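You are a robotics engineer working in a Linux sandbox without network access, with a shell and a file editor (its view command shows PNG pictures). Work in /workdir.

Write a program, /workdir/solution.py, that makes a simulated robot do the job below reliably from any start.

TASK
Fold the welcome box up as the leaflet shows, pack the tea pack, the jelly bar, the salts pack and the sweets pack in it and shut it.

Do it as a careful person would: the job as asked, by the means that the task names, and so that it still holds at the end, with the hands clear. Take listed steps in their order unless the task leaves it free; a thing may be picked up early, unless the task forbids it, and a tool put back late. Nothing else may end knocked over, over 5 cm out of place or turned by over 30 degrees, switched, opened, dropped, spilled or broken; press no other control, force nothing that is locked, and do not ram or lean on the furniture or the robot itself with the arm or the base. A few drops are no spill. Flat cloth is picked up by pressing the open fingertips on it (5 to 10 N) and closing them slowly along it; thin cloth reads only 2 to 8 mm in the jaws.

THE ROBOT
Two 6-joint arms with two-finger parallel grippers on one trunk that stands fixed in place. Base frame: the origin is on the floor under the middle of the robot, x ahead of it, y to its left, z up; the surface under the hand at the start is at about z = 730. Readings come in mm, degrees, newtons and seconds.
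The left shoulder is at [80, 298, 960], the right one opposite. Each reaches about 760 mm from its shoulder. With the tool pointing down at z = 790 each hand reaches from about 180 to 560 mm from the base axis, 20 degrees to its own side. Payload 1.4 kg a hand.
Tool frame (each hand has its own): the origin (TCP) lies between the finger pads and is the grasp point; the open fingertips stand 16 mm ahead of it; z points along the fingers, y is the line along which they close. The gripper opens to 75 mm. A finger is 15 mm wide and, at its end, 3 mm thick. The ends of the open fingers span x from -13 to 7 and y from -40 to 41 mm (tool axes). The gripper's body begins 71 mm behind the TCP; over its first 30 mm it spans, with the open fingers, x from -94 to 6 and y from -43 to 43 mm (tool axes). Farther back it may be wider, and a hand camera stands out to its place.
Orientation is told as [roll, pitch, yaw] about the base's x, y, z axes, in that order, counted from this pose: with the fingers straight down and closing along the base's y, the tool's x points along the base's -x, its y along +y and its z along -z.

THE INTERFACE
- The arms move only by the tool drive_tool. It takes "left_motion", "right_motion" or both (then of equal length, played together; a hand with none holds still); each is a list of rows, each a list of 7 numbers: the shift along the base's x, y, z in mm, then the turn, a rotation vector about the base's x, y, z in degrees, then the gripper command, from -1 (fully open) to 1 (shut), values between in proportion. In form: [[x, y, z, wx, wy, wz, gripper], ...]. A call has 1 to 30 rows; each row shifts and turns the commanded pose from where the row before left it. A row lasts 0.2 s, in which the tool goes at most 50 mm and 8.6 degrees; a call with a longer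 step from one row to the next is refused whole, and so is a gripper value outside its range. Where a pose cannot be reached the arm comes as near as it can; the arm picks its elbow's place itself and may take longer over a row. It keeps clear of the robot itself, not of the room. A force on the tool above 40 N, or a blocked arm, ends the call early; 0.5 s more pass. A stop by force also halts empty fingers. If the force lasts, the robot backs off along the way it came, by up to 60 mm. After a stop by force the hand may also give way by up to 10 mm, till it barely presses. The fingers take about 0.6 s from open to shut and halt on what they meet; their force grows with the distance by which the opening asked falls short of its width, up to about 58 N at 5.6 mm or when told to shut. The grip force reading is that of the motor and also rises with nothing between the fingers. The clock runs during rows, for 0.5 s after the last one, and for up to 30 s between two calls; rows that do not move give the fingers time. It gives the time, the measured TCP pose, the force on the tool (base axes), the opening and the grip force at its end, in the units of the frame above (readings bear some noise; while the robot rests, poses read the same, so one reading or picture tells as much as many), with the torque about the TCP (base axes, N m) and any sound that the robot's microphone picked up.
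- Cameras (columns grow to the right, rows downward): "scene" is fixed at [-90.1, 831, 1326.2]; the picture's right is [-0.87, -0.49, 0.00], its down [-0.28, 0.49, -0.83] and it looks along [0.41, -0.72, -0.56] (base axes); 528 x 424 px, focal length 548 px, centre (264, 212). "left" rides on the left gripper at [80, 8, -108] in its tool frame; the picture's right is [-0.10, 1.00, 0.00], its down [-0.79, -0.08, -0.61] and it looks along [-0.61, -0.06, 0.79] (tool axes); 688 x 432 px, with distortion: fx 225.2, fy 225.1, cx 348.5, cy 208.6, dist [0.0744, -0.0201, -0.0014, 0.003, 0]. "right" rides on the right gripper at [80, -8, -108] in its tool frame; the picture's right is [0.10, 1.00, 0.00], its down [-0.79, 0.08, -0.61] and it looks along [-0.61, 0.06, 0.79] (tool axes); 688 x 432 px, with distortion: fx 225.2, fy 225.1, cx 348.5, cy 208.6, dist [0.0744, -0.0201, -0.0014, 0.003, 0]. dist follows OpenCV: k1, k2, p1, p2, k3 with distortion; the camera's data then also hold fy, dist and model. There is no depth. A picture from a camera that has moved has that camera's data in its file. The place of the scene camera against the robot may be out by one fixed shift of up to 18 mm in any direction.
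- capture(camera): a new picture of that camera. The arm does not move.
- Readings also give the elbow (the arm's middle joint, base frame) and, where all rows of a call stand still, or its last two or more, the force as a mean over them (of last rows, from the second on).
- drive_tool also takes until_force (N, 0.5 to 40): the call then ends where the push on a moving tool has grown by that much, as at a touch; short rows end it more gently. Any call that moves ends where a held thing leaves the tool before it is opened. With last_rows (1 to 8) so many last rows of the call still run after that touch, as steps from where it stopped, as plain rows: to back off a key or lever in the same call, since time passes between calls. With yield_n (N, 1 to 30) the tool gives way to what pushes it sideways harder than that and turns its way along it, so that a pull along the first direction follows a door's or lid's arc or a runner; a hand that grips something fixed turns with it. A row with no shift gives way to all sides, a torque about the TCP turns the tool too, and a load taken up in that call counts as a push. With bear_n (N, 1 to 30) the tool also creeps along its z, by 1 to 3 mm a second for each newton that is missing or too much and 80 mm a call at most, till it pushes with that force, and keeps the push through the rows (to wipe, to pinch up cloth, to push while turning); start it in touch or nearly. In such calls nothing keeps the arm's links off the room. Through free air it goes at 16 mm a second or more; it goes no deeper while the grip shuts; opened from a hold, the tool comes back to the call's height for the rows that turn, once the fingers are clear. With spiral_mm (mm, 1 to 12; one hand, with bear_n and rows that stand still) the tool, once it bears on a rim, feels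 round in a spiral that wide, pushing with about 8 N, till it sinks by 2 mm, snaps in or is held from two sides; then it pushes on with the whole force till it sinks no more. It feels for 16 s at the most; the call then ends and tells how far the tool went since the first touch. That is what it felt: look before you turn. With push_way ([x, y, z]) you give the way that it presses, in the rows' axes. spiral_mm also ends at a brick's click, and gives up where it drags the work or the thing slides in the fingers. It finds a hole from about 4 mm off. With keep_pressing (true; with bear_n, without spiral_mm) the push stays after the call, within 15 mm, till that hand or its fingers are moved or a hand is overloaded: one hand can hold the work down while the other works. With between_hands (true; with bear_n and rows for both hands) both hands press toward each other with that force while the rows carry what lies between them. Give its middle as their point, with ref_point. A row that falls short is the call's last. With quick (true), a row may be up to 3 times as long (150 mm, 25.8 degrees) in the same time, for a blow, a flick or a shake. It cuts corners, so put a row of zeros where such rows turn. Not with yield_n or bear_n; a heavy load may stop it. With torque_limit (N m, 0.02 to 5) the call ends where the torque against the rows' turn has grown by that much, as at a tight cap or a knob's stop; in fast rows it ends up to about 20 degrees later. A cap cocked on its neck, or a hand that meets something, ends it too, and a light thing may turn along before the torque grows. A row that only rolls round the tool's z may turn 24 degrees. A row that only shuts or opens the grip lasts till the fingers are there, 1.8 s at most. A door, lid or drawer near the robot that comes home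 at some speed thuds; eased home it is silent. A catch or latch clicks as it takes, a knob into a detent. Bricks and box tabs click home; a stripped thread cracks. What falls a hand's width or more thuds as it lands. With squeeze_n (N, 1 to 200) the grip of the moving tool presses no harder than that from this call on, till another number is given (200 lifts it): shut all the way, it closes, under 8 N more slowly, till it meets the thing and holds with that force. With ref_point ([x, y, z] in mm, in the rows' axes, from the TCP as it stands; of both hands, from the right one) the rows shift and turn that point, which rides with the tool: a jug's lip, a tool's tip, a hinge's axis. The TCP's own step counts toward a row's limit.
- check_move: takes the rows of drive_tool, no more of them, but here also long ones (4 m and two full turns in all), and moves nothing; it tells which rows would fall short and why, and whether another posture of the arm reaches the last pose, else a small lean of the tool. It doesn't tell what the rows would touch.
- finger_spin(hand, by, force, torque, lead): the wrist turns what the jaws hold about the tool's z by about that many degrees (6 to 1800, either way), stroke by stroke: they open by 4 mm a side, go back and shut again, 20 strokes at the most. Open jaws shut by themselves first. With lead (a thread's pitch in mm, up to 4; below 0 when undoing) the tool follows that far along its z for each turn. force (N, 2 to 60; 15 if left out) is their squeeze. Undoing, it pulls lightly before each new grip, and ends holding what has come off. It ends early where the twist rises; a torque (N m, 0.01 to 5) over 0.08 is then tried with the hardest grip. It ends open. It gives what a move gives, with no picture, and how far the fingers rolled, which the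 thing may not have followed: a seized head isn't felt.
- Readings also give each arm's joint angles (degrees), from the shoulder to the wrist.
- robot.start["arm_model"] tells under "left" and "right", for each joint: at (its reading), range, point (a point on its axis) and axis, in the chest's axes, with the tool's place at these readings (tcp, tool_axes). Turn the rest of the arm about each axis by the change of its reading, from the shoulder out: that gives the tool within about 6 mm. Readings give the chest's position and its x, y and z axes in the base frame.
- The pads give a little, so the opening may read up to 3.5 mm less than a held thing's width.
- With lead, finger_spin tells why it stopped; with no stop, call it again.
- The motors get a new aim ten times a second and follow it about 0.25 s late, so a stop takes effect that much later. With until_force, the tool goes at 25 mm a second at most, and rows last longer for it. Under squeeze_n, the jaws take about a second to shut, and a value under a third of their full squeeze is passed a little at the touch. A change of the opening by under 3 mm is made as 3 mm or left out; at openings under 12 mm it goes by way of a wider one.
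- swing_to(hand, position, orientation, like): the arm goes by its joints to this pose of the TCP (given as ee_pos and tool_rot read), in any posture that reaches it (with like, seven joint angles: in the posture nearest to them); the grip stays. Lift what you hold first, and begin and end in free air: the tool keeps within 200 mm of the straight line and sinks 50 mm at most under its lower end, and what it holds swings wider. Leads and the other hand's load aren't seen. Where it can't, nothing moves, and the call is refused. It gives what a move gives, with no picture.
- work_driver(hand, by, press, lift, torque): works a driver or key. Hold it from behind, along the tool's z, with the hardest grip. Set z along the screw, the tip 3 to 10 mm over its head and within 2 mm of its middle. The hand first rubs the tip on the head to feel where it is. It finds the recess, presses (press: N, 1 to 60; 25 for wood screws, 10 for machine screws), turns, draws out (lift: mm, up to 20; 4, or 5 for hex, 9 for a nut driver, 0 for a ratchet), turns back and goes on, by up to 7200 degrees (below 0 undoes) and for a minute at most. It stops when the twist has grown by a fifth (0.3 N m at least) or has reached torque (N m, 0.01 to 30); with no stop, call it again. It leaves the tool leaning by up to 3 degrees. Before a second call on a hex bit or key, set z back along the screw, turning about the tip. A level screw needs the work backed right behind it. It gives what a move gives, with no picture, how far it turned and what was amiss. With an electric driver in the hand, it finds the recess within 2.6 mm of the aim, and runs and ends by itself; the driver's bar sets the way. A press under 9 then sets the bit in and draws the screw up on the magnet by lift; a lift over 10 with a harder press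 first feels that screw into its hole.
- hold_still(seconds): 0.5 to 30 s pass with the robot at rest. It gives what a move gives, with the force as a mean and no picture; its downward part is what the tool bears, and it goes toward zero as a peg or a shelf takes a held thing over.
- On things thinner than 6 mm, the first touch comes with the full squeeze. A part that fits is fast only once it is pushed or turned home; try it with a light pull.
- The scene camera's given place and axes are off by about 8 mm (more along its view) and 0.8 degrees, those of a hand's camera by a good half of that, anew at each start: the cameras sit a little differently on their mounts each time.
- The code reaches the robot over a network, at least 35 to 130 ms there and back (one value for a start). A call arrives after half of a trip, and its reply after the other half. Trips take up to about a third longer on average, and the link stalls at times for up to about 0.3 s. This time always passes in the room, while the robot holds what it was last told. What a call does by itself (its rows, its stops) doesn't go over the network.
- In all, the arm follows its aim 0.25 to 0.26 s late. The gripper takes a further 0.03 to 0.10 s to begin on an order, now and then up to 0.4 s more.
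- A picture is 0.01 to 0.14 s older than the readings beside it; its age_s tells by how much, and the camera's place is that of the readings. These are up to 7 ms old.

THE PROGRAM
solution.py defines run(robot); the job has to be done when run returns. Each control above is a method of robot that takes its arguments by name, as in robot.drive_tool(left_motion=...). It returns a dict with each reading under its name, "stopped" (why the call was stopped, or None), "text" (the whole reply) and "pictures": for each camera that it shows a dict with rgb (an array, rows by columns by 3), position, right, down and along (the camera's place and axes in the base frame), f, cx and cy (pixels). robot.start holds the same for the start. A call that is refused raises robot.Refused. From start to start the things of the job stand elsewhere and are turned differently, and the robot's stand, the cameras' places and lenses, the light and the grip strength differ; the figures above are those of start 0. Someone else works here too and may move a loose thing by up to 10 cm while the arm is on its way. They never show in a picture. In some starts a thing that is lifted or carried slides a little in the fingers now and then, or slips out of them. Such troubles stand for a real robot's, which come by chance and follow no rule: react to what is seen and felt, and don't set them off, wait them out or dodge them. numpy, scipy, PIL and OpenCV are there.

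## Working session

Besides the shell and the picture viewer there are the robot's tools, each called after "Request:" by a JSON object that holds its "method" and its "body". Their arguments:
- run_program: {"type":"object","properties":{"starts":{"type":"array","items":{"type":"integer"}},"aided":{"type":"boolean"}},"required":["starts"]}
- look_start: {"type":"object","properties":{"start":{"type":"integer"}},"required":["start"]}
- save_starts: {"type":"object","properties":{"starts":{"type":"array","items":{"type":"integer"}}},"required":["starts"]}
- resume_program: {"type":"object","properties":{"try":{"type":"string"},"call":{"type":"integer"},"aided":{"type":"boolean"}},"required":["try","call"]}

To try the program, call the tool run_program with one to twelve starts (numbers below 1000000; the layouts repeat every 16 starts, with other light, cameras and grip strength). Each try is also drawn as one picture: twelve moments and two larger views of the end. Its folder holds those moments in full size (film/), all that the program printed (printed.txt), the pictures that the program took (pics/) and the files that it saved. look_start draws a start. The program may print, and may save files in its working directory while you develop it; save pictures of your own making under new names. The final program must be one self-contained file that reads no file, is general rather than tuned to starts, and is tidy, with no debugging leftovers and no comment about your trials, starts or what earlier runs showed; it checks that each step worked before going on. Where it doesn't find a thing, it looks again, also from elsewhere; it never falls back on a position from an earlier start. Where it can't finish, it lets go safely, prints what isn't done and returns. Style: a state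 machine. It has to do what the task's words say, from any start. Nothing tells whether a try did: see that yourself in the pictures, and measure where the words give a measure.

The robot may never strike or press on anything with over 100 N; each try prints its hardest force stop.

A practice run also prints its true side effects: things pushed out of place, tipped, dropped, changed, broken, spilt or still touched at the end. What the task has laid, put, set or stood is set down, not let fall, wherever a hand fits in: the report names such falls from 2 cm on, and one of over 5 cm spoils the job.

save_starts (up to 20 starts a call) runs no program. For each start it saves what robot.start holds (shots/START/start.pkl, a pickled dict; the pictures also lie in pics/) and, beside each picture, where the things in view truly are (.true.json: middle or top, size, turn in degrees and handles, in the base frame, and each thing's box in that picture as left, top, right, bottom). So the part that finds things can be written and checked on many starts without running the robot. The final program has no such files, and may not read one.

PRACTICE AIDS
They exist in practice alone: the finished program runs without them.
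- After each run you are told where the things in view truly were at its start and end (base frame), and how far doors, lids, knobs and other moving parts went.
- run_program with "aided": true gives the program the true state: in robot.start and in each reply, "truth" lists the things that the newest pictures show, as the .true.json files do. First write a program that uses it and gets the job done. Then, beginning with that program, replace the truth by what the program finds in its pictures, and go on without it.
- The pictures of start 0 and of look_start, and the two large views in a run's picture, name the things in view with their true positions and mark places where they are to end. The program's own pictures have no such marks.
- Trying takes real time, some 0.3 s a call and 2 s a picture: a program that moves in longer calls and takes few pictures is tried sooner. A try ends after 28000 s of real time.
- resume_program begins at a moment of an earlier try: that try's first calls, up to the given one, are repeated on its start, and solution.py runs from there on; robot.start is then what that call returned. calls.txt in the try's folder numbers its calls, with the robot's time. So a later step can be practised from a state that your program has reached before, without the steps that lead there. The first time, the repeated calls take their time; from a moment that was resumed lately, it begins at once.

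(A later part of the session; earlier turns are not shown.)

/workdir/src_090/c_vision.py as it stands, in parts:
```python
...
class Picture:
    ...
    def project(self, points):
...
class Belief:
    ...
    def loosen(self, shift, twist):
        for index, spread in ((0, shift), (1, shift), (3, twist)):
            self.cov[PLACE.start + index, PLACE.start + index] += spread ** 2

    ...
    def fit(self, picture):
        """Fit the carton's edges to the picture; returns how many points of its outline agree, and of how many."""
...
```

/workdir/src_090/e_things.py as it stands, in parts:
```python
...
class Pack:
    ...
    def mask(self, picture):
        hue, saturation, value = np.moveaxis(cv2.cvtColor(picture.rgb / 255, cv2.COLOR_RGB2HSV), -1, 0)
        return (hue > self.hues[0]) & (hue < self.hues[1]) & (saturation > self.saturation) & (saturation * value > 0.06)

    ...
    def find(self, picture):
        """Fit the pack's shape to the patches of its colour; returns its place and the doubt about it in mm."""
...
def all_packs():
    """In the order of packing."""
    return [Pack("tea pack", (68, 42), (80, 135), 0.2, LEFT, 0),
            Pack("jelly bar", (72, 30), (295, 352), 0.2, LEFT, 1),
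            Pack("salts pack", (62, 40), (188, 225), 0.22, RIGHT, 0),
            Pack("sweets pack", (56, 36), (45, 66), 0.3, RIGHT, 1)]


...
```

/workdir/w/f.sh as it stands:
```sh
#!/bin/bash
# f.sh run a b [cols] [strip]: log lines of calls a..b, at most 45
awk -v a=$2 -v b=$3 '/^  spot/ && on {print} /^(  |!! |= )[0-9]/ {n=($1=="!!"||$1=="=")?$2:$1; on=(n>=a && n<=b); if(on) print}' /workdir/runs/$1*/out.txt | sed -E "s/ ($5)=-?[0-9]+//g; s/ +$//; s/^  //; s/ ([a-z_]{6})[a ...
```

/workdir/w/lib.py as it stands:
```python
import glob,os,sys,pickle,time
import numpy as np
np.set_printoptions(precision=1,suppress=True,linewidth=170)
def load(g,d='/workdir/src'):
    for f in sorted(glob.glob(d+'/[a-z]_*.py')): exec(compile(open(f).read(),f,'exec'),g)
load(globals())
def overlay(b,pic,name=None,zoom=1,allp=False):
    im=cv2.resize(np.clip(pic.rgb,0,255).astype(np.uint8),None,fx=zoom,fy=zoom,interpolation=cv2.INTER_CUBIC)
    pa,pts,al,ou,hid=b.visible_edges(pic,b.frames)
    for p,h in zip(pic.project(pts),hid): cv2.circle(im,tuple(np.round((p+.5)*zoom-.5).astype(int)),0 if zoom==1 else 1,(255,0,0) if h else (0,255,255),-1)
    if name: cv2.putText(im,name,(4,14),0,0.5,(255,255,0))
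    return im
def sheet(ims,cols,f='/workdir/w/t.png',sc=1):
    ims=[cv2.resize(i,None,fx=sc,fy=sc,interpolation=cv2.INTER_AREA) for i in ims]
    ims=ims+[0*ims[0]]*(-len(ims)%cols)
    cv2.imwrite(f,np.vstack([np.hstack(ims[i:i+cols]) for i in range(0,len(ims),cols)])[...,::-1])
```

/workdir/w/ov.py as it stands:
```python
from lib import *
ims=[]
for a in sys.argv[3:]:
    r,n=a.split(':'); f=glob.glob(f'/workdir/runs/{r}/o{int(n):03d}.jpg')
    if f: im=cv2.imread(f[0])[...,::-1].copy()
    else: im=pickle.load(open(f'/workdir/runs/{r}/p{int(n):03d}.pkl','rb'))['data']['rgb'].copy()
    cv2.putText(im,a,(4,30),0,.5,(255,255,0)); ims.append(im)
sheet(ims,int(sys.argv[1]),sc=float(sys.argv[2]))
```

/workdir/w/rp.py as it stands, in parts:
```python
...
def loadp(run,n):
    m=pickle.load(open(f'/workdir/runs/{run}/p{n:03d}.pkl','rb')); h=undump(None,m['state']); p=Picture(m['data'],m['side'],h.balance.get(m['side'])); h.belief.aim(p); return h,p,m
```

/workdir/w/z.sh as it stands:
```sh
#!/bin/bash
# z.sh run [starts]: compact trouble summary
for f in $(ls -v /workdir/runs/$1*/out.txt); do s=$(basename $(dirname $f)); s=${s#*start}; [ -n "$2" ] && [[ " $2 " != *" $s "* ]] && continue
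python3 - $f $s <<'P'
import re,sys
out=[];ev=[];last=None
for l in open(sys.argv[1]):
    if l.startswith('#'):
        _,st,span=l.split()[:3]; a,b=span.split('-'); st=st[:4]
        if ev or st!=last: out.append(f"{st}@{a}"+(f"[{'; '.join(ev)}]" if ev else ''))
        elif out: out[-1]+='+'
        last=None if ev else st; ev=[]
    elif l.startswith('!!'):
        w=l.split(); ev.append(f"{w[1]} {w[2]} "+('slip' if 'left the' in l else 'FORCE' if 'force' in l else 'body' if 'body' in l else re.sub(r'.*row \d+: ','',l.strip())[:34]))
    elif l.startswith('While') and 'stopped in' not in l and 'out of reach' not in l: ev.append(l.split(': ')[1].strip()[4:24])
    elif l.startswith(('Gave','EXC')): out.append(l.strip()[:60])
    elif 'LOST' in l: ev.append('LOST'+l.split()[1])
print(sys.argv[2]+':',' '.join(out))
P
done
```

```bash
cd /workdir; bash w/z.sh 090 "5 13 14 0 8 11"; N=30 bash w/f.sh 090_start13 256 285 130 'LFE|LBE|LOW|LWT|LIW|RBE|RFE|LLW|RLW|LID|TF'
```

```text
0: SURV@0 CLEA@6++ ALIG@39++ BACK@81[87 hold_down:31 !! 87 hold_down:31 stopped in row ] BACK@95[120 hold_down:31 !! 120 hold_down:31 stopped in row] BACK@128 FRON@176[207 lift_by_ear:63 slip] FRON@222 EARS@238+ SIDE@298+++ LOCK@382 LOCK@427[467 roll_side:140 slip; 493 stand_front:56 FORCE] LOCK@501[518 roll_side:140 slip; 521 roll_side:140 slip] LOCK@568[583 slide:89 body] Gave up: locking the side walls didn't work. Not done: locki
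5: SURV@0 CLEA@6++ ALIG@34++ BACK@76 FRON@106[135 lift_by_ear:63 slip] FRON@150 EARS@166+ SIDE@210 SIDE@232[247 slide:89 body] SIDE@255+ LOCK@297 LOCK@345[361 slide:90 the arm would meet the other arm; ] LOCK@369[385 slide:90 the arm would meet the other arm; ] LOCK@393 Gave up: locking the side walls didn't work. Not done: locki
8: SURV@0 CLEA@9 ALIG@20++ BACK@66[72 hold_down:31 !! 72 hold_down:31 stopped in row ] BACK@80[finger doesn't catch] BACK@133 EARS@181 EARS@203[217 fold_ear:124 FORCE] EARS@225[234 fold_ear:124 FORCE] EARS@242 EARS@259[268 fold_ear:124 FORCE] EARS@276[285 fold_ear:124 FORCE] Gave up: folding in the ears didn't work. Not done: folding 
11: SURV@0 CLEA@6[ck isn't where it wa] SURV@13 CLEA@22++ ALIG@48+ BACK@76 FRON@106[135 lift_by_ear:63 slip] FRON@150 EARS@166+ SIDE@211+ LOCK@253+ PACK@349+ PACK@366[ck isn't where it wa] PACK@381[ck isn't where it wa] PACK@400[ck isn't where it wa] PACK@419[ck isn't where it wa] PACK@438[ck isn't where it wa] PACK@458++ PACK@492[carton isn't where i]
13: SURV@0 CLEA@6+ ALIG@28 BACK@38 FRON@68+ EARS@126+ SIDE@170+ LOCK@212 LOCK@261[275 slide:86 the arm would meet the other arm; ] LOCK@283[295 slide:79 the arm would meet the other arm; ] LOCK@303[312 slide:75 the arm would meet the other arm; ] Gave up: locking the side walls didn't work. Not done: locki
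14: SURV@0 CLEA@9+++ ALIG@53+ BACK@83[finger doesn't catch] BACK@114[120 hold_down:31 !! 120 hold_down:31 stopped in row] BACK@128 FRON@177[208 pry_up:31 body; 214 withdraw:133 body; 218 withdraw:133 body] FRON@222[235 pry_up:31 body; 241 withdraw:133 body; 245 withdraw:133 body] FRON@249[280 lift_by_ear:63 slip] FRON@295 EARS@311+ SIDE@373[388 push_side_up:20 FORCE] SIDE@396+ LOCK@438+++ Gave up: locking the side walls didn't work. Not done: locki
256 releas:96 r(-38 92 118) F(0 0 -1) w36.0 B(402 100 0)-20 ROW=50
257 park:20 r(-35 238 130) F(-1 0 0) w60.0 B(402 100 0)-20 BW=78 FW=79
258 inspec:61 l(-33 241 133) F(0 1 0) w60.2 | r(-35 238 130) F(0 0 0) w60.0 B(402 100 0)-20 BW=78 FW=79
= 259 review 0.59  err (-5 2 1) FW~77/79 BW~79/78 LBE~93/79 LOW~38/38 ROW~51/nan RWT~4/nan
261 park:20 l(-32 242 133) F(-3 0 0) w60.2 | r(-37 241 131) F(0 -1 0) w60.0 B(402 100 0)-20 ROW=50
266 slide:75 l(-8 47 113) F(2 0 0) | r(-11 49 113) F(-1 -2 0) B(402 100 0)-20 ROW=50
267 slide:77 look l d (1 -1 -1) err (-6 3 1) LBE~93/79
268 slide:77 look r d (2 -2 -1) err (-5 4 1) LBE~93/79
269 slide:79 l(-8 47 27) F(1 -1 -1) | r(-10 46 28) F(0 0 0) B(402 100 0)-20 BW=78 FW=79 ROW=50
270 slide:80 l(-7 47 0) F(1 -2 5) | r(-11 46 1) F(1 1 6) B(402 100 0)-20 BW=78 FW=79 ROW=50
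275 slide:86 l(2 75 2) F(1 3 4) | r(-11 24 1) F(0 3 9) B(384 39 0)-16 BW=71 FW=79 ROW=47
!! 275 slide:86  (1 3 4) (0 3 9) row 9 (row 9: the arm would meet the other arm; short by 8.0 mm and 1.0 degrees)
276 withdr:131 l(-29 82 4) F(0 0 0) B(371 21 0)-18 FW=68 ROW=43
277 withdr:133 l(-37 106 129) F(2 0 0) B(371 21 0)-18 BW=70 FW=68 ROW=43
278 withdr:131 r(-35 54 3) F(0 0 1) B(371 21 0)-18 BW=70 FW=68 ROW=43
279 withdr:133 r(-44 74 128) F(0 0 0) B(371 21 0)-18 FW=68 ROW=43
280 inspec:61 l(-37 241 129) F(0 -1 0) w60.2 | r(-34 241 130) F(0 0 1) w60.2 B(371 21 0)-18 ROW=43
= 281 review 0.57  err (1 4 1) FW~68/nan BW~72/nan LBE~93/78 LOW~34/37 LWT~6/0 ROW~34/43 RWT~15/1 RIW~6/1
283 park:20 l(-38 241 131) F(-3 0 1) w60.2 | r(-32 239 130) F(1 0 0) w60.2 B(371 21 0)-18 ROW=43
```

```bash
cd /workdir; S='LFE|LBE|LOW|LWT|LIW|RBE|LLW|RLW|LID|TF'; N=14 bash w/f.sh 090_start4 176 199 130 $S; N=16 bash w/f.sh 090_start14 196 235 130 $S;  for s in 089_start1 089_start3 089_start9 090_start7 090_start11 090_start12 090_start13 090_start5 090_start2; do echo $s $(grep -E 'pry_up:3[01]' runs/$s/out.txt | grep -E 'BW=|r\(-[0-9]{2}' | head -1 | grep -oE 'B\([^)]*\)-?[0-9]+'); done
```

```text
176 park:20 l(-38 241 128) F(2 0 0) w59.9 | r(-37 239 130) F(2 0 -1) w59.7 B(364 2 0)12
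177 hold_d:28 l(-25 36 108) F(0 0 -1) B(364 2 0)12 BW=72
178 hold_d:29 look l d (2 1 2) err (6 -7 -2) FW~6/1
179 hold_d:30 l(-27 33 20) F(0 -1 1) B(364 2 0)12 BW=72
180 hold_d:31 l(-23 34 -3) F(0 -1 18) B(367 -1 0)12 BW=72
181 pry_up:20 r(-76 183 94) F(1 -1 0) w59.7 B(367 -1 0)12 BW=72
182 pry_up:22 r(-77 150 29) F(0 -1 1) w59.7 B(367 -1 0)12 BW=72
183 pry_up:23 look r d (-1 0 -1) err (3 -5 -2) FW~5/1
184 pry_up:24 r(-77 137 1) F(0 -5 4) w60.0 B(367 -1 0)12 BW=72
185 pry_up:27 r(-76 138 1) F(1 -4 2) w60.0 B(367 -1 0)12 BW=72
186 pry_up:28 r(-77 137 10) F(1 -4 1) w59.9 B(367 -1 0)12 BW=72 RFE=10
189 pry_up:31 r(-90 138 3) F(0 -4 1) w59.9 B(367 -1 0)12 BW=72 RFE=10
!! 189 pry_up:31  (0 1 16) (0 -4 1) row 1 (row 1: the arm would meet the robot's body; short by 3.0 mm and 5.0 degrees)
190 withdr:131 l(-23 29 -1) F(-1 1 4) B(367 -1 0)12 BW=72

196 hold_d:28 l(-25 37 111) F(-1 0 0) B(373 0 0)9 BW=73
197 hold_d:29 look l d (2 0 1) err (-2 -5 -1) FW~6/1
198 hold_d:30 l(-23 35 21) F(1 0 1) B(373 0 0)9 BW=73
199 hold_d:31 l(-22 35 -2) F(2 0 15) B(376 -4 0)9 BW=73
200 pry_up:20 r(-76 182 96) F(0 0 0) w59.7 B(376 -4 0)9 BW=73
201 pry_up:22 r(-75 152 32) F(-1 0 1) w59.7 B(376 -4 0)9 BW=73
202 pry_up:23 look r d (2 1 1) err (-5 -2 -1) FW~5/1
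203 pry_up:24 r(-74 138 1) F(-1 -5 2) w60.1 B(376 -4 0)9 BW=73
204 pry_up:27 r(-74 138 1) F(1 -5 0) w60.1 B(376 -4 0)9 BW=73
205 pry_up:28 r(-76 138 10) F(0 -4 0) w60.1 B(376 -4 0)9 BW=73 RFE=10
208 pry_up:31 r(-89 139 4) F(-1 -4 0) w60.1 B(376 -4 0)9 BW=73 RFE=11
!! 208 pry_up:31  (1 0 14) (-1 -4 0) row 1 (row 1: the arm would meet the robot's body; short by 3.0 mm and 5.0 degrees)
209 withdr:131 l(-19 32 1) F(0 0 1) B(376 -4 0)9 BW=73
210 withdr:133 l(-20 70 128) F(-1 1 -1) B(376 -4 0)9
211 withdr:131 r(-88 90 12) F(0 0 -1) B(376 -4 0)9
214 withdr:133 r(-87 88 14) F(-1 0 -1) B(376 -4 0)9

089_start1 B(381 13 0)20
089_start3 B(393 -1 0)17
089_start9 B(378 11 0)19
090_start7 B(379 -10 0)17
090_start11 B(384 -13 0)17
090_start12 B(382 -7 0)16
090_start13 B(385 -7 0)16
090_start5 B(385 0 0)19
090_start2 B(389 -3 0)14
```

```bash
cd /workdir; cat src/e_things.py src/i_packing.py; N=40 bash w/f.sh 090_start11 366 400 150 '[LR][A-Z][A-Z]|LID|TF|BW|FW'
```

```text
# ----------------------------------------------------------------------------- the packs and the leaflet

PACK_HEIGHT = 17.0
COMPASS = np.array([(cosd(angle), sind(angle)) for angle in range(0, 360, 15)])


def patches(mask):
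    solid = ndimage.binary_closing(ndimage.binary_opening(mask, np.ones((2, 2))), np.ones((5, 5)))
    labels, count = ndimage.label(solid)
    areas = np.bincount(labels.ravel())
    return [labels == label for label in range(1, count + 1) if 70 < areas[label] < 30000]


class Pack:
    """A pack: its look, its side and layer in the carton, and where it was last seen (x, y, yaw)."""

    def __init__(self, name, size, hues, saturation, side, layer):
        self.name, self.size, self.hues, self.saturation = name, vec(*size), hues, saturation
        self.side, self.layer = side, layer
        self.place, self.doubt = None, np.inf

    def corners(self, place, heights=(0,)):
        return np.array([turn(place[2] * Z) @ vec(*(self.size / 2 * signs), TABLE + z) + vec(*place[:2], 0)
                         for z in heights for signs in product(SIDES, SIDES)])

    def distance(self, points):
        """Level distance of the nearest of these points from the pack."""
        local = (np.array(points)[:, :2] - self.place[:2]) @ turn(self.place[2] * Z)[:2, :2]
        return np.linalg.norm(np.maximum(np.abs(local) - self.size / 2, 0), axis=1).min()

    def mask(self, picture):
        hue, saturation, value = np.moveaxis(cv2.cvtColor(picture.rgb / 255, cv2.COLOR_RGB2HSV), -1, 0)
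        return (hue > self.hues[0]) & (hue < self.hues[1]) & (saturation > self.saturation) & (saturation * value > 0.06)

    def blobs(self, picture):
        """The patches of the pack's colour, whole and their bright tops, each with the heights of its corners."""
        mask, value = self.mask(picture), picture.rgb.max(axis=-1)
        for whole in patches(mask):
            top = whole & mask & (value > 0.72 * np.percentile(value[whole], 60))
            for patch, heights in [(whole, (0, PACK_HEIGHT))] + [(patch, (PACK_HEIGHT,)) for patch in patches(top)]:
                yield np.argwhere(patch)[:, ::-1], heights

    def find(self, picture):
        """Fit the pack's shape to the patches of its colour; returns its place and the doubt about it in mm."""
        best = None, np.inf
        for pixels, heights in self.blobs(picture):
            middle = picture.on_level(pixels.mean(axis=0), TABLE + PACK_HEIGHT)[0]
            if not (130 < middle[0] < 760 and abs(middle[1]) < 660):
                continue
            extent, scale = (pixels @ COMPASS.T).max(axis=0) + 0.5, np.linalg.norm(picture.slopes(middle)[:, :2], -2)
            for yaw in (0, 60, 120):
                fit = least_squares(lambda place: (picture.project(self.corners(place, heights)) @ COMPASS.T).max(axis=0) - extent,
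                                    vec(*middle[:2], yaw), diff_step=1e-4, max_nfev=12)
                doubt = (np.sqrt(np.mean(fit.fun ** 2)) + 0.5) / scale
                if doubt < min(best[1], 9):
                    best = fit.x, doubt
        return best

    def spot(self, pictures, doubt_limit=np.inf):
        """Look for the pack anew in these pictures; False if none shows it well enough."""
        place, doubt = min((self.find(picture) for picture in pictures), key=lambda found: found[1])
        if doubt < doubt_limit:
            before = 0 if self.place is None else self.place[2]
            self.place, self.doubt = vec(*place[:2], before + wrap(place[2] - before, 180)), doubt
        return doubt < doubt_limit


def all_packs():
    """In the order of packing."""
    return [Pack("tea pack", (68, 42), (80, 135), 0.2, LEFT, 0),
            Pack("jelly bar", (72, 30), (295, 352), 0.2, LEFT, 1),
            Pack("salts pack", (62, 40), (188, 225), 0.22, RIGHT, 0),
            Pack("sweets pack", (56, 36), (45, 66), 0.3, RIGHT, 1)]


def leaflet_points(picture):
    """Points of the table that the white leaflet stands on or hides."""
    top, bottom = picture.rgb.max(axis=-1), picture.rgb.min(axis=-1)
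    white = cv2.morphologyEx(((bottom > 115) & (bottom > 0.83 * top)).astype(np.uint8), cv2.MORPH_OPEN, np.ones((3, 3)))
    labels = ndimage.label(white)[0]
    large = white * (np.bincount(labels.ravel())[labels] > 250)
    pixels = np.argwhere(large[::2, ::2])[:, ::-1] * 2
    points = picture.on_level(np.vstack([pixels, (0, 0)]), TABLE)[:-1, :2]
    return np.unique(np.round(points[(points[:, 0] > 450) & (points[:, 0] < 850) & (np.abs(points[:, 1]) < 520)] / 8) * 8, axis=0)


# ----------------------------------------------------------------------------- packing

CARRY_HEIGHT, RIM_HEIGHT = 24, 77
STOW_PITCH = 33     # with less, the hand's body meets the lid


class Grip:
    """How the jaws sit on a pack: along its length or across it, turned by twist against it."""

    def __init__(self, pack, lengthwise, twist, pitch):
        self.side, self.lengthwise, self.twist, self.pitch = pack.side, lengthwise, twist, pitch
        self.span = pack.size[0 if lengthwise else 1]
        self.opening = min(OPEN, self.span + 24)

    def pose(self, place, lift, width=0):
        point = vec(*place[:2], TABLE + PACK_HEIGHT / 2 + lift)
        return Goal(point, attitude(place[2] + self.twist, self.pitch), width, PAD)

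    def fingertips(self, place):
        goal = self.pose(place, 0)
        return [goal.tcp + goal.frame @ vec(x, side * (self.opening / 2 + 4), 14) for x in (-14, 7) for side in SIDES]

    def check(self, hands):
        if not -7 < hands.arms[self.side].width - self.span < 4:
            raise Interrupted("the pack isn't in the fingers")


def choose_grip(hands, pack, others, pitches):
    """A grip with one of these pitches that the arm can take where the pack lies."""
    outward = np.degrees(np.arctan2(pack.place[1] - pack.side * 298, pack.place[0] - 80))
    for lengthwise, pitch in product((False, True) if pack.size[0] < OPEN - 12 else (False,), pitches):
        first = wrap(pack.place[2] + 90 * lengthwise - outward, 180) + outward
        for yaw in (first, first - 180 * np.sign(first - outward)):
            grip = Grip(pack, lengthwise, yaw - pack.place[2], pitch)
            room = all(other.distance(grip.fingertips(pack.place)) > 7 for other in others)
            if room and abs(yaw) < 125 and hands.reaches(pack.side, *(grip.pose(pack.place, z) for z in (70, 0))):
                return grip
    return None


def hover(hands, pack, goal):
    """Go above a pack and look at it; True if it lies where it was thought to."""
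    side, thought = pack.side, pack.place.copy()
    hands.move({side: goal})
    if not pack.spot([hands.look(side)]):
        pack.place = None
        raise Interrupted("a pack isn't where it was")
    return np.linalg.norm(pack.place[:2] - thought[:2]) < 22 and abs(pack.place[2] - thought[2]) < 12


def pick(hands, pack, others, pitches):
    """Take a pack; returns the grip, or None if there is none to be had."""
    side = pack.side
    for _ in range(4):
        grip = choose_grip(hands, pack, others, pitches)
        if grip is None:
            return None
        if hover(hands, pack, grip.pose(pack.place, 70, grip.opening)):
            break
    hands.move({side: grip.pose(pack.place, 24, grip.opening)}, speed=120)
    hands.settle(side, (grip.opening - grip.span) / 3)
    hands.move({side: grip.pose(pack.place, 0, grip.opening)}, speed=TOUCH_SPEED)
    if hands.miss(side)[2] > 8:
        raise Interrupted("a finger has come down on a pack")
    hands.move({side: grip.pose(pack.place, 0)}, rest=3, squeeze_n=14)
    grip.check(hands)
    hands.move({side: grip.pose(pack.place, CARRY_HEIGHT)}, speed=100)
    grip.check(hands)
    return grip


def draw_nearer(hands, pack):
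    """Press on a pack that can't be gripped where it lies, and slide it toward the middle of the hand's reach."""
    side = pack.side
    way = vec(400, side * 340, 0) - vec(*pack.place[:2], 0)
    way *= min(1, 100 / np.linalg.norm(way))
    outward = np.degrees(np.arctan2(pack.place[1] - side * 298, pack.place[0] - 80))
    frame = attitude(outward, np.interp(pack.place[0], (280, 560), (0, 45)))

    def pose(lift, share=0, push=(0, 0, 0)):
        return Goal(vec(*pack.place[:2], TABLE + PACK_HEIGHT + lift) + share * way, frame, 16, push=push)

    hover(hands, pack, pose(60, 0.15))
    hands.move({side: [pose(20), pose(0), pose(0, 0, -3 * Z)]}, speed=80)
    hands.move({side: pose(0, 1, 1.2 * way / np.linalg.norm(way) - 3 * Z)}, speed=70, rest=1)
    hands.move({side: [pose(0, 1), pose(70, 1)]}, speed=120)
    pack.place[:2] += way[:2]
    pack.spot([hands.look(side)])


def set_aside(hands, pack, others, blocked):
    """Put a pack on a free spot at its side of the carton, turned to suit the grip for stowing it."""
    side, grip = pack.side, pick(hands, pack, others, (25, 12, 36, 0, 45))
    if grip is None:
        return draw_nearer(hands, pack)
    spots = sorted(product(range(360, 481, 20), side * np.arange(330, 491, 20)),
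                   key=lambda spot: np.linalg.norm(spot - pack.place[:2]) + abs(spot[1]))
    spots = [spot for spot in spots if cdist([spot], blocked).min() > 70 and all(other.distance([spot]) > 62 for other in others)]
    place = vec(*spots[0], -grip.twist) if spots else pack.place
    hands.move({side: [grip.pose((pack.place + place) / 2, CARRY_HEIGHT), grip.pose(place, CARRY_HEIGHT)]})
    grip.check(hands)
    hands.move({side: grip.pose(place, -1)}, speed=TOUCH_SPEED, rest=1)
    hands.move({side: grip.pose(place, 0, grip.opening)}, rest=1, squeeze_n=200)
    hands.move({side: grip.pose(place, 75, grip.opening)}, speed=140)
    pack.place = place


def over_berth(hands, pack, lift, width=0, x=2, y=38):
    return hands.at(pack.side, (x, y, CARD + PACK_HEIGHT / 2 + lift), attitude(0, STOW_PITCH), width, anchor=PAD)


def stow(hands, pack, grip):
    """Carry a pack into the carton and set it down."""
    side, floor, y = pack.side, pack.layer * PACK_HEIGHT, min(38, 63 - grip.span / 2)
    pack.place = None
    hands.move({side: over_berth(hands, pack, CARRY_HEIGHT, x=-10, y=200)})
    hands.look(side)
    grip.check(hands)
    hands.move({side: [over_berth(hands, pack, RIM_HEIGHT, x=-10, y=170), over_berth(hands, pack, RIM_HEIGHT, x=-4, y=y)]})
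    hands.move({side: [over_berth(hands, pack, lift, y=y) for lift in (50, floor + 12)]}, speed=100)
    hands.move({side: over_berth(hands, pack, floor - 1, y=y)}, speed=TOUCH_SPEED, rest=1)
    width = hands.arms[side].width + 8
    hands.move({side: hands.here(side, PAD).shifted(width=width)}, rest=2, squeeze_n=200)
    hands.move({side: [hands.goal[side].shifted(lift * Z) for lift in (30, 100 - floor)]}, speed=100)


def lies_inside(hands, pack):
    """Look down into the carton for the pack's colour."""
    hands.move({pack.side: over_berth(hands, pack, 125, 60, x=0)})
    picture = hands.look(pack.side)
    pixels = np.vstack([np.argwhere(ndimage.binary_opening(pack.mask(picture)))[:, ::-1], (0, 0)])
    spots = hands.local(LEFT, picture.on_level(pixels, TABLE + PACK_HEIGHT * (pack.layer + 1)))
    return np.sum(np.all(np.abs(spots[:, :2]) < (BASE_X, BASE_Y - 5), axis=1)) > 150
366 park:20 l(-41 246 126) F(-1 -1 0) w59.9 B(379 0 0)-8
368 hover:46 l(-108 313 75) F(1 -1 0) w54.0 B(379 0 0)-8
369 hover:47 look l d (0 0 0) err (1 3 3)
spot jel (208 301 -75) 6.1 err (-10 12 14)
372 hover:46 l(-189 292 73) F(0 0 -1) w16.0 B(379 0 0)-8
373 hover:47 look l d (0 -1 1) err (1 5 3)
spot jel none
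374 withdr:131 l(-198 293 71) F(0 0 0) w25.8 B(379 0 0)-8
375 withdr:133 l(-200 311 125) F(0 0 -1) w25.8 B(379 0 0)-8
376 withdr:131 r(-28 245 127) F(-1 0 -1) w69.7 B(379 0 0)-8
377 withdr:133 r(-29 266 170) F(1 1 0) w69.7 B(379 0 0)-8
378 inspec:61 l(-42 245 127) F(0 0 0) w59.9 | r(-34 242 129) F(1 0 0) w59.9 B(379 0 0)-8
= 379 review 0.78  err (0 8 2) RLW~-8/-10
381 park:20 l(-42 244 127) F(0 -1 1) w59.9 | r(-35 241 127) F(1 0 0) w59.9 B(379 0 0)-8
382 lies_i:131 l(-8 44 131) F(0 0 0) w59.9 B(379 0 0)-8
383 lies_i:132 look l d (1 2 -2) err (-1 8 2)
384 park:20 l(-43 245 127) F(-1 0 0) w59.9 | r(-36 241 127) F(0 0 0) w59.9 B(379 0 0)-8
385 view_f:82 l(-147 324 215) F(-1 -1 0) | r(-74 358 216) F(0 0 0) B(379 0 0)-8
spot jel (211 298 -78) 6.9 err (-7 9 11)
388 park:20 l(-42 245 127) F(-1 0 0) w60.0 | r(-35 240 129) F(-1 0 0) w59.9 B(379 0 0)-8
391 hover:46 l(-185 281 73) F(1 1 0) w16.3 B(379 0 0)-8
392 hover:47 look l d (-1 0 0) err (0 8 2)
spot jel none
393 withdr:131 l(-193 284 70) F(-1 0 0) w26.2 B(379 0 0)-8
394 withdr:133 l(-196 304 126) F(0 0 0) w26.2 B(379 0 0)-8
395 withdr:131 r(-35 241 127) F(0 0 0) w69.9 B(379 0 0)-8
396 withdr:133 r(-36 261 170) F(1 0 0) w69.9 B(379 0 0)-8
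397 inspec:61 l(-42 246 127) F(-1 1 0) w60.2 | r(-34 242 129) F(0 1 0) w59.9 B(379 0 0)-8
= 398 review 0.77  err (1 8 2) RLW~-8/-10
400 park:20 l(-42 246 127) F(-1 0 0) w60.2 | r(-34 242 130) F(0 0 1) w59.9 B(379 0 0)-8
```

```bash
cd /workdir/w; python ov.py 2 0.7 090_start11:369 090_start11:373 090_start11:386 090_start11:392; cd ..; N=60 bash w/f.sh 090_start11 438 500 150 '[LR][A-Z][A-Z]|LID|TF|BW|FW' | grep -vE 'park|withdr|inspec'; grep -E 'spot jel' runs/090_start11/out.txt | head -8
```

```text
439 lies_i:131 l(-8 43 131) F(-1 3 0) w60.0 B(379 0 0)-8
440 lies_i:132 look l d (1 2 -2) err (0 9 2)
442 view_f:82 l(-148 322 215) F(1 0 0) | r(-74 359 216) F(1 0 0) B(379 0 0)-8
spot jel (207 295 -83) 4.7 err (-11 6 6)
449 hover:46 l(-192 277 74) F(0 0 0) w16.3 B(379 0 0)-8
450 hover:47 look l d (1 0 0) err (0 9 2) RWT~91/86
spot jel none
= 456 review 0.76  err (1 8 2) RLW~-9/-10
459 lies_i:131 l(-8 44 131) F(-1 1 0) w60.4 B(379 0 0)-8
460 lies_i:132 look l d (1 2 -1) err (0 8 2) LWT~85/90
462 view_f:82 l(-148 323 215) F(0 0 0) | r(-74 360 217) F(0 0 0) B(379 0 0)-8
spot jel (207 295 -83) 5.1 err (-11 6 6)
469 hover:46 l(-191 276 73) F(1 1 0) w15.6 B(379 0 0)-8
470 hover:47 look l d (1 0 0) err (0 9 2) LWT~85/90 RWT~91/86
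spot jel (213 302 -88) 8.8 err (-5 13 1)
471 draw_n:86 l(-198 280 18) F(0 0 12) w15.6 B(379 0 0)-8
472 draw_n:87 l(-111 310 17) F(-2 0 4) w15.6 B(379 0 0)-8
473 draw_n:88 l(-107 312 82) F(0 0 0) w15.6 B(379 0 0)-8
474 draw_n:90 look l d (2 0 2) err (1 8 2) LWT~85/90 RWT~90/86
spot jel (300 313 -90) 2.3 err (-8 6 -1)
476 hover:46 l(-117 301 73) F(0 1 0) w53.6 B(379 0 0)-8
477 hover:47 look l d (0 0 0) err (1 8 2) LWT~85/90 RWT~90/86
spot jel (299 312 -87) 1.0 err (-9 5 2)
478 pick:62 l(-117 299 28) F(0 -1 -1) w53.6 B(379 0 0)-8
479 pick:63 l(-112 295 31) F(-2 1 0) w53.6 B(379 0 0)-8
480 pick:64 l(-115 298 8) F(0 -2 7) w53.6 B(379 0 0)-8
481 pick:67 l(-119 299 8) F(-1 -1 4) w29.6 B(379 0 0)-8
482 pick:69 l(-119 299 26) F(1 -1 -1) w29.6 B(379 0 0)-8
483 stow:118 l(-17 205 30) F(-1 0 0) w29.6 B(379 0 0)-8
484 stow:119 look l d (-1 1 0) err (2 7 2) LWT~85/90 RWT~90/86
485 stow:121 l(-13 45 83) F(0 1 -1) w29.6 B(379 0 0)-8
486 stow:122 l(-5 43 35) F(0 0 0) w29.6 B(379 0 0)-8
487 stow:123 l(-5 44 26) F(0 0 3) w29.6 B(379 0 0)-8
488 stow:125 l(-5 43 27) F(1 0 1) w37.4 B(379 0 0)-8
489 stow:126 l(-12 51 103) F(0 1 0) w37.4 B(379 0 0)-8
490 lies_i:131 l(-6 44 128) F(0 -1 -1) w60.4 B(379 0 0)-8
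491 lies_i:132 look l d (1 1 -2) err (0 7 2) LWT~85/89
494 hover:46 r(242 207 79) F(-2 0 0) B(379 0 0)-8
495 hover:47 look r d (0 0 0) err (0 7 2) LWT~85/89
spot sal (598 -224 -78) 2.3 err (0 16 1)
496 pick:62 r(241 208 34) F(-1 -1 0) B(379 0 0)-8
497 pick:64 r(241 209 9) F(-1 0 1) B(379 0 0)-8
498 pick:67 r(241 207 8) F(0 0 1) w61.2 B(379 0 0)-8
499 pick:69 r(237 209 24) F(0 0 -1) w61.2 B(379 0 0)-8
500 stow:118 r(-10 200 32) F(2 0 0) w61.2 B(379 0 0)-8

  spot jel (208 286 -86) 4.2 err (-6 -1 3)
  spot jel none
  spot jel (206 287 -85) 5.1 err (-8 0 4)
  spot jel (203 288 -93) 3.5 err (-11 1 -4)
  spot jel (205 294 -89) 6.4 err (-9 7 0)
  spot jel none
  spot jel (208 301 -75) 6.1 err (-10 12 14)
  spot jel none
```

View /workdir/w/t.png

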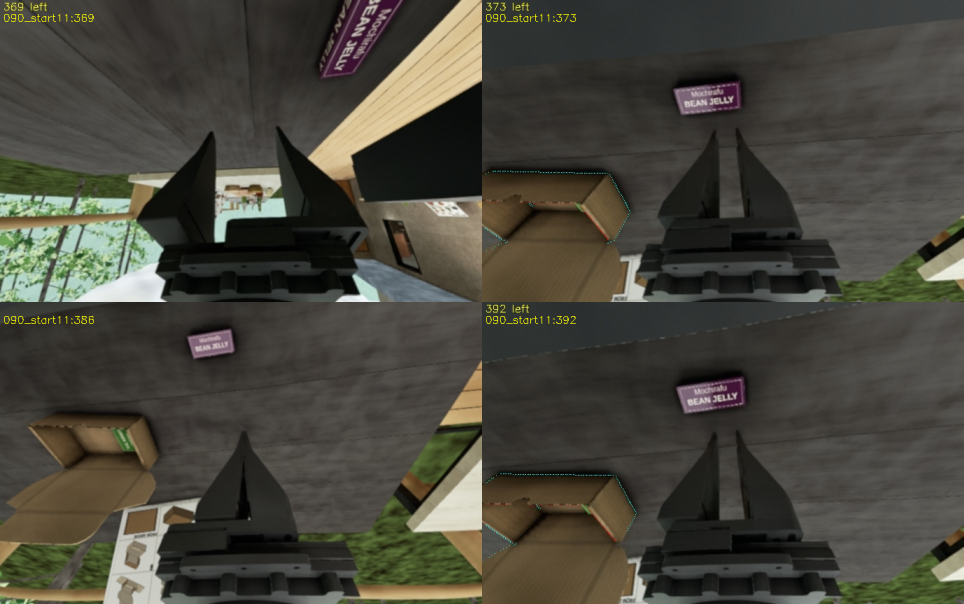

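```bash
cd /workdir/w; cat lib.py | head -40; cat rp.py; sed -n '/^class Picture/,/def project/p' ../src/c_vision.py
```

```text
import glob,os,sys,pickle,time
import numpy as np
np.set_printoptions(precision=1,suppress=True,linewidth=170)
def load(g,d='/workdir/src'):
    for f in sorted(glob.glob(d+'/[a-z]_*.py')): exec(compile(open(f).read(),f,'exec'),g)
load(globals())
def overlay(b,pic,name=None,zoom=1,allp=False):
    im=cv2.resize(np.clip(pic.rgb,0,255).astype(np.uint8),None,fx=zoom,fy=zoom,interpolation=cv2.INTER_CUBIC)
    pa,pts,al,ou,hid=b.visible_edges(pic,b.frames)
    for p,h in zip(pic.project(pts),hid): cv2.circle(im,tuple(np.round((p+.5)*zoom-.5).astype(int)),0 if zoom==1 else 1,(255,0,0) if h else (0,255,255),-1)
    if name: cv2.putText(im,name,(4,14),0,0.5,(255,255,0))
    return im
def sheet(ims,cols,f='/workdir/w/t.png',sc=1):
    ims=[cv2.resize(i,None,fx=sc,fy=sc,interpolation=cv2.INTER_AREA) for i in ims]
    ims=ims+[0*ims[0]]*(-len(ims)%cols)
    cv2.imwrite(f,np.vstack([np.hstack(ims[i:i+cols]) for i in range(0,len(ims),cols)])[...,::-1])
from aid import *
import aid
def loadp(run,n):
    m=pickle.load(open(f'/workdir/runs/{run}/p{n:03d}.pkl','rb')); h=undump(None,m['state']); p=Picture(m['data'],m['side'],h.balance.get(m['side'])); h.belief.aim(p); return h,p,m
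class Picture:
    """A picture with its lens and the place where its camera is believed to be."""

    def __init__(self, data, side, balance=None):
        self.side = side
        self.raw = data["rgb"].astype(np.float32)
        self.rgb = self.raw * (first_balance(self.raw) if balance is None else balance).astype(np.float32)
        self.height, self.breadth = self.rgb.shape[:2]
        self.focus = vec(data["f"], data.get("fy", data["f"]))
        self.centre = vec(data["cx"], data["cy"])
        self.lens = np.array(data.get("dist", [0.0] * 5), float)
        axes = Rotation.from_matrix(np.array([data["right"], data["down"], data["along"]]).T).as_matrix()
        self.given = np.array(data["position"], float), axes
        self.eye, self.axes = self.given
        self.card = cardness(self.rgb)

    def project(self, points):
```

```bash
cd /workdir/w; cat > t1.py <<'E'
from rp import *
ims=[]
for n in (373,392,386,450):
    h,p,m=loadp('090_start11',n); t=[t for t in m['truth'] if t['name']=='jelly bar'][0]
    u,v=p.project(np.array(t['centre'])+(-10,6,8)).astype(int)
    hsv=cv2.cvtColor(p.rgb/255,cv2.COLOR_RGB2HSV)
    print(n,h.balance.get(1),[np.round(hsv[v+dv,u+du],2).tolist() for du,dv in ((-35,-10),(-20,-12),(0,-14),(25,-12),(-90,0))])
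    k=all_packs()[1]; w=np.s_[v-45:v+45,u-75:u+75]
    ims+=[p.rgb[w].clip(0,255).astype(np.uint8),np.dstack([k.mask(p)[w]*255]*3).astype(np.uint8)]
    k.saturation=.1; ims.append(np.dstack([k.mask(p)[w]*255]*3).astype(np.uint8)); print(k.find(p),t['centre'],t['yaw'],t.get('size'))
sheet(ims,6,sc=1.2)
E
python t1.py
```

```text
373 [1. 1. 1.] [[321.3599853515625, 0.11999999731779099, 0.6000000238418579], [317.5199890136719, 0.12999999523162842, 0.5799999833106995], [325.1300048828125, 0.25, 0.44999998807907104], [315.3699951171875, 0.7400000095367432, 0.25999999046325684], [35.31999969482422, 0.14000000059604645, 0.1599999964237213]]
(array([210.1, 290. ,  92.8]), np.float64(1.603223827813431)) [218.0, 289.0, 738.0] 91.0 [72.0, 30.0, 17.0]
392 [1. 1. 1.] [[319.5899963378906, 0.14000000059604645, 0.5799999833106995], [316.75, 0.14000000059604645, 0.5799999833106995], [320.6099853515625, 0.46000000834465027, 0.30000001192092896], [313.75, 0.7300000190734863, 0.25999999046325684], [30.190000534057617, 0.11999999731779099, 0.1599999964237213]]
(array([210.5, 291. ,  92.6]), np.float64(1.6812077688493496)) [218.0, 289.0, 738.0] 91.0 [72.0, 30.0, 17.0]
386 [1. 1. 1.] [[315.69000244140625, 0.20000000298023224, 0.4399999976158142], [318.239990234375, 0.18000000715255737, 0.5099999904632568], [316.2200012207031, 0.18000000715255737, 0.5600000023841858], [315.8999938964844, 0.20000000298023224, 0.5400000214576721], [39.27000045776367, 0.12999999523162842, 0.20000000298023224]]
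(array([207.7, 291.6,  93.4]), np.float64(1.3571604856230743)) [218.0, 289.0, 738.0] 91.0 [72.0, 30.0, 17.0]
450 [1. 1. 1.] [[319.69000244140625, 0.17000000178813934, 0.5299999713897705], [322.8900146484375, 0.17000000178813934, 0.5], [321.0199890136719, 0.5299999713897705, 0.25999999046325684], [313.7900085449219, 0.7300000190734863, 0.23999999463558197], [30.219999313354492, 0.12999999523162842, 0.15000000596046448]]
(array([209.9, 292. ,  92.4]), np.float64(1.8057353130686367)) [218.0, 289.0, 738.0] 91.0 [72.0, 30.0, 17.0]
```

View /workdir/w/t.png

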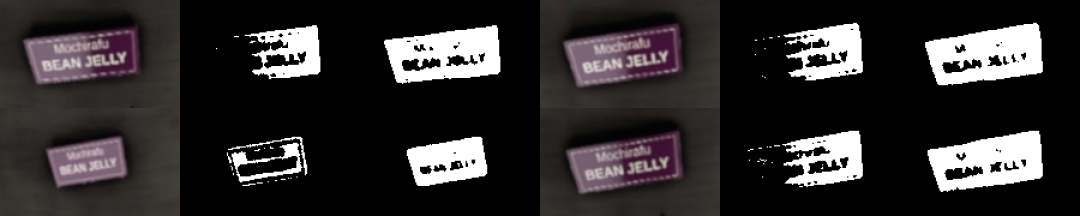

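```bash
cd /workdir/w; tail -22 ../runs/090_start11/out.txt | cut -c1-170 | grep -v withdr; ls ../runs/090_start11/p50*.pkl; python ov.py 2 0.7 090_start11:495 090_start11:501
```

```text
  490 lies_inside:131 l(-6 44 128) e(-5 7 -7) F(0 -1 -1) w60.4 B(379 0 0)-8 BW=89 FW=89 LBE=90 LFE=90 LIW=91 LOW=90 LWT=89 
  491 lies_inside:132 look l d (1 1 -2) err (0 7 2) LWT~85/89
  492 park:20 l(-41 246 126) e(-5 7 -4) F(-1 0 -1) w60.4 B(379 0 0)-8 LFE=90 LOW=90 LWT=89 RBE=90 RFE=90 RIW=93 RLW=-10 ROW=90 RWT=86 
# PACK 489-492 t=714 B(379 0 0)-8 LFE=90 LOW=90 LWT=89 RBE=90 RFE=90 RIW=93 RLW=-10 ROW=90 RWT=86
  494 hover:46 r(242 207 79) e(-1 0 0) F(-2 0 0) B(379 0 0)-8 LBE=90 LFE=90 LIW=91 LOW=90 LWT=89 RBE=90 RLW=-10 
  495 hover:47 look r d (0 0 0) err (0 7 2) LWT~85/89
  spot sal (598 -224 -78) 2.3 err (0 16 1)
  496 pick:62 r(241 208 34) e(0 0 1) F(-1 -1 0) B(379 0 0)-8 LBE=90 LFE=90 LIW=91 LOW=90 LWT=89 RBE=90 RLW=-10 ROW=90 
  497 pick:64 r(241 209 9) e(0 -1 1) F(-1 0 1) B(379 0 0)-8 LBE=90 LFE=90 LIW=91 LOW=90 LWT=89 RBE=90 RLW=-10 ROW=90 
  498 pick:67 r(241 207 8) e(1 1 0) F(0 0 1) w61.2 B(379 0 0)-8 LBE=90 LFE=90 LIW=91 LOW=90 LWT=89 RBE=90 RLW=-10 ROW=90 
  499 pick:69 r(237 209 24) e(-4 -1 -8) F(0 0 -1) w61.2 B(379 0 0)-8 LBE=90 LFE=90 LIW=91 LOW=90 LWT=89 RBE=90 RLW=-10 ROW=90 RWT=86 
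  500 stow:118 r(-10 200 32) e(0 0 -2) F(2 0 0) w61.2 B(379 0 0)-8 LFE=90 LOW=90 LWT=89 RBE=90 RFE=90 RIW=93 RLW=-10 ROW=90 RWT=86 
While packing: the carton isn't where it was
  507 inspect:61 l(-41 246 127) e(-5 7 -3) F(0 1 -1) w59.5 | r(-35 242 128) e(-1 -2 -2) F(-1 0 -1) w59.7 B(379 0 0)-8 LFE=90 LIW=91 LOW=90 LWT=89 RFE=90 RIW=93 RLW=-10 RO
= 508 review 0.77  err (2 9 2) TF~4/nan RLW~-8/-10
  510 park:20 l(-41 246 126) e(-5 6 -4) F(-1 0 1) w59.5 | r(-34 243 130) e(0 -3 0) F(0 -1 0) w59.7 B(379 0 0)-8 LFE=90 LIW=91 LOW=90 LWT=89 RFE=90 RIW=93 RLW=-10 ROW=90 R
# PACK 492-510 t=740 B(379 0 0)-8 LFE=90 LIW=91 LOW=90 LWT=89 RFE=90 RIW=93 RLW=-10 ROW=90 RWT=86
../runs/090_start11/p501.pkl
../runs/090_start11/p508.pkl
../runs/090_start11/p509.pkl
```

View /workdir/w/t.png

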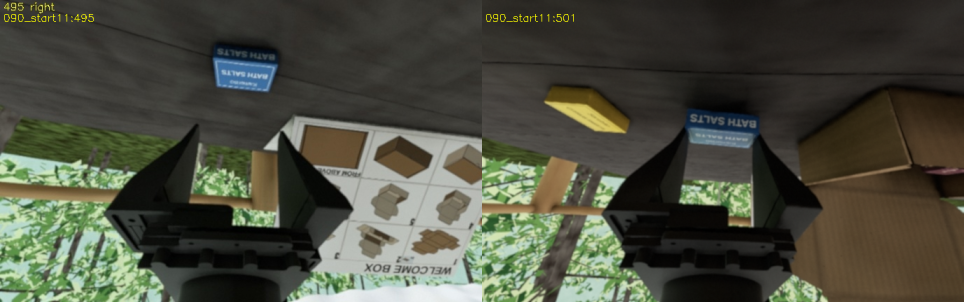

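```bash
cd /workdir/w; sed -n '1,/^class Picture/p' ../src/c_vision.py; sed -n '/def find_edges/,/^class Sketch/p' ../src/c_vision.py; cat > t1.py <<'E'
from rp import *
h,p,m=loadp('090_start11',501); b=h.belief; print(h.balance)
a=overlay(b,p,'before'); b.loosen(1,.4); print(b.fit(p)); c=overlay(b,p,'after')
sheet([x[80:380,388:] for x in (a,c,np.dstack([p.card*255]*3).astype(np.uint8))],3,sc=1.2)
E
python t1.py
```

```text
# ----------------------------------------------------------------------------- pictures

GREY, BROWN = vec(1.04, 1, 0.915), vec(1.13, 1, 0.75)


class Picture:
    def find_edges(self, points, across, reach, inner):
        """Search across each edge for where the card ends or, at an inner edge, where its shade changes."""
        reach = reach[:, None]
        steps = np.arange(-np.ceil(reach.max()) - 3, np.ceil(reach.max()) + 3.01, 0.5)
        spots = self.project(points)[:, None] + across[:, None] * steps[:, None]
        red, card, steps = sample(self.rgb[..., 0], spots), sample(self.card, spots) > 0.5, steps[6:-6]
        drop = np.abs(red[:, 4:-8] - red[:, 8:-4]) * card[:, :-12] * (card[:, 12:] == inner[:, None])
        drop *= np.abs(steps) <= reach
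        best = np.argmax(drop * np.exp(-(steps / reach) ** 2), axis=1)
        peak = drop[np.arange(len(best)), best]
        near = np.maximum(drop - 0.6 * peak[:, None], 0) * (np.abs(steps - steps[best][:, None]) < 2.1)
        return (near @ steps) / (near.sum(axis=1) + 1e-9), peak > 10

    def on_level(self, pixels, height):
        """Where the rays of these pixels come down to that height."""
        rays = self.rays(pixels)
        return self.eye + rays * ((height - self.eye[2]) / np.minimum(rays[:, 2], -1e-3))[:, None]


class Sketch:
{1: array([1., 1., 1.]), -1: array([1., 1., 1.])}
(20, 119)
```

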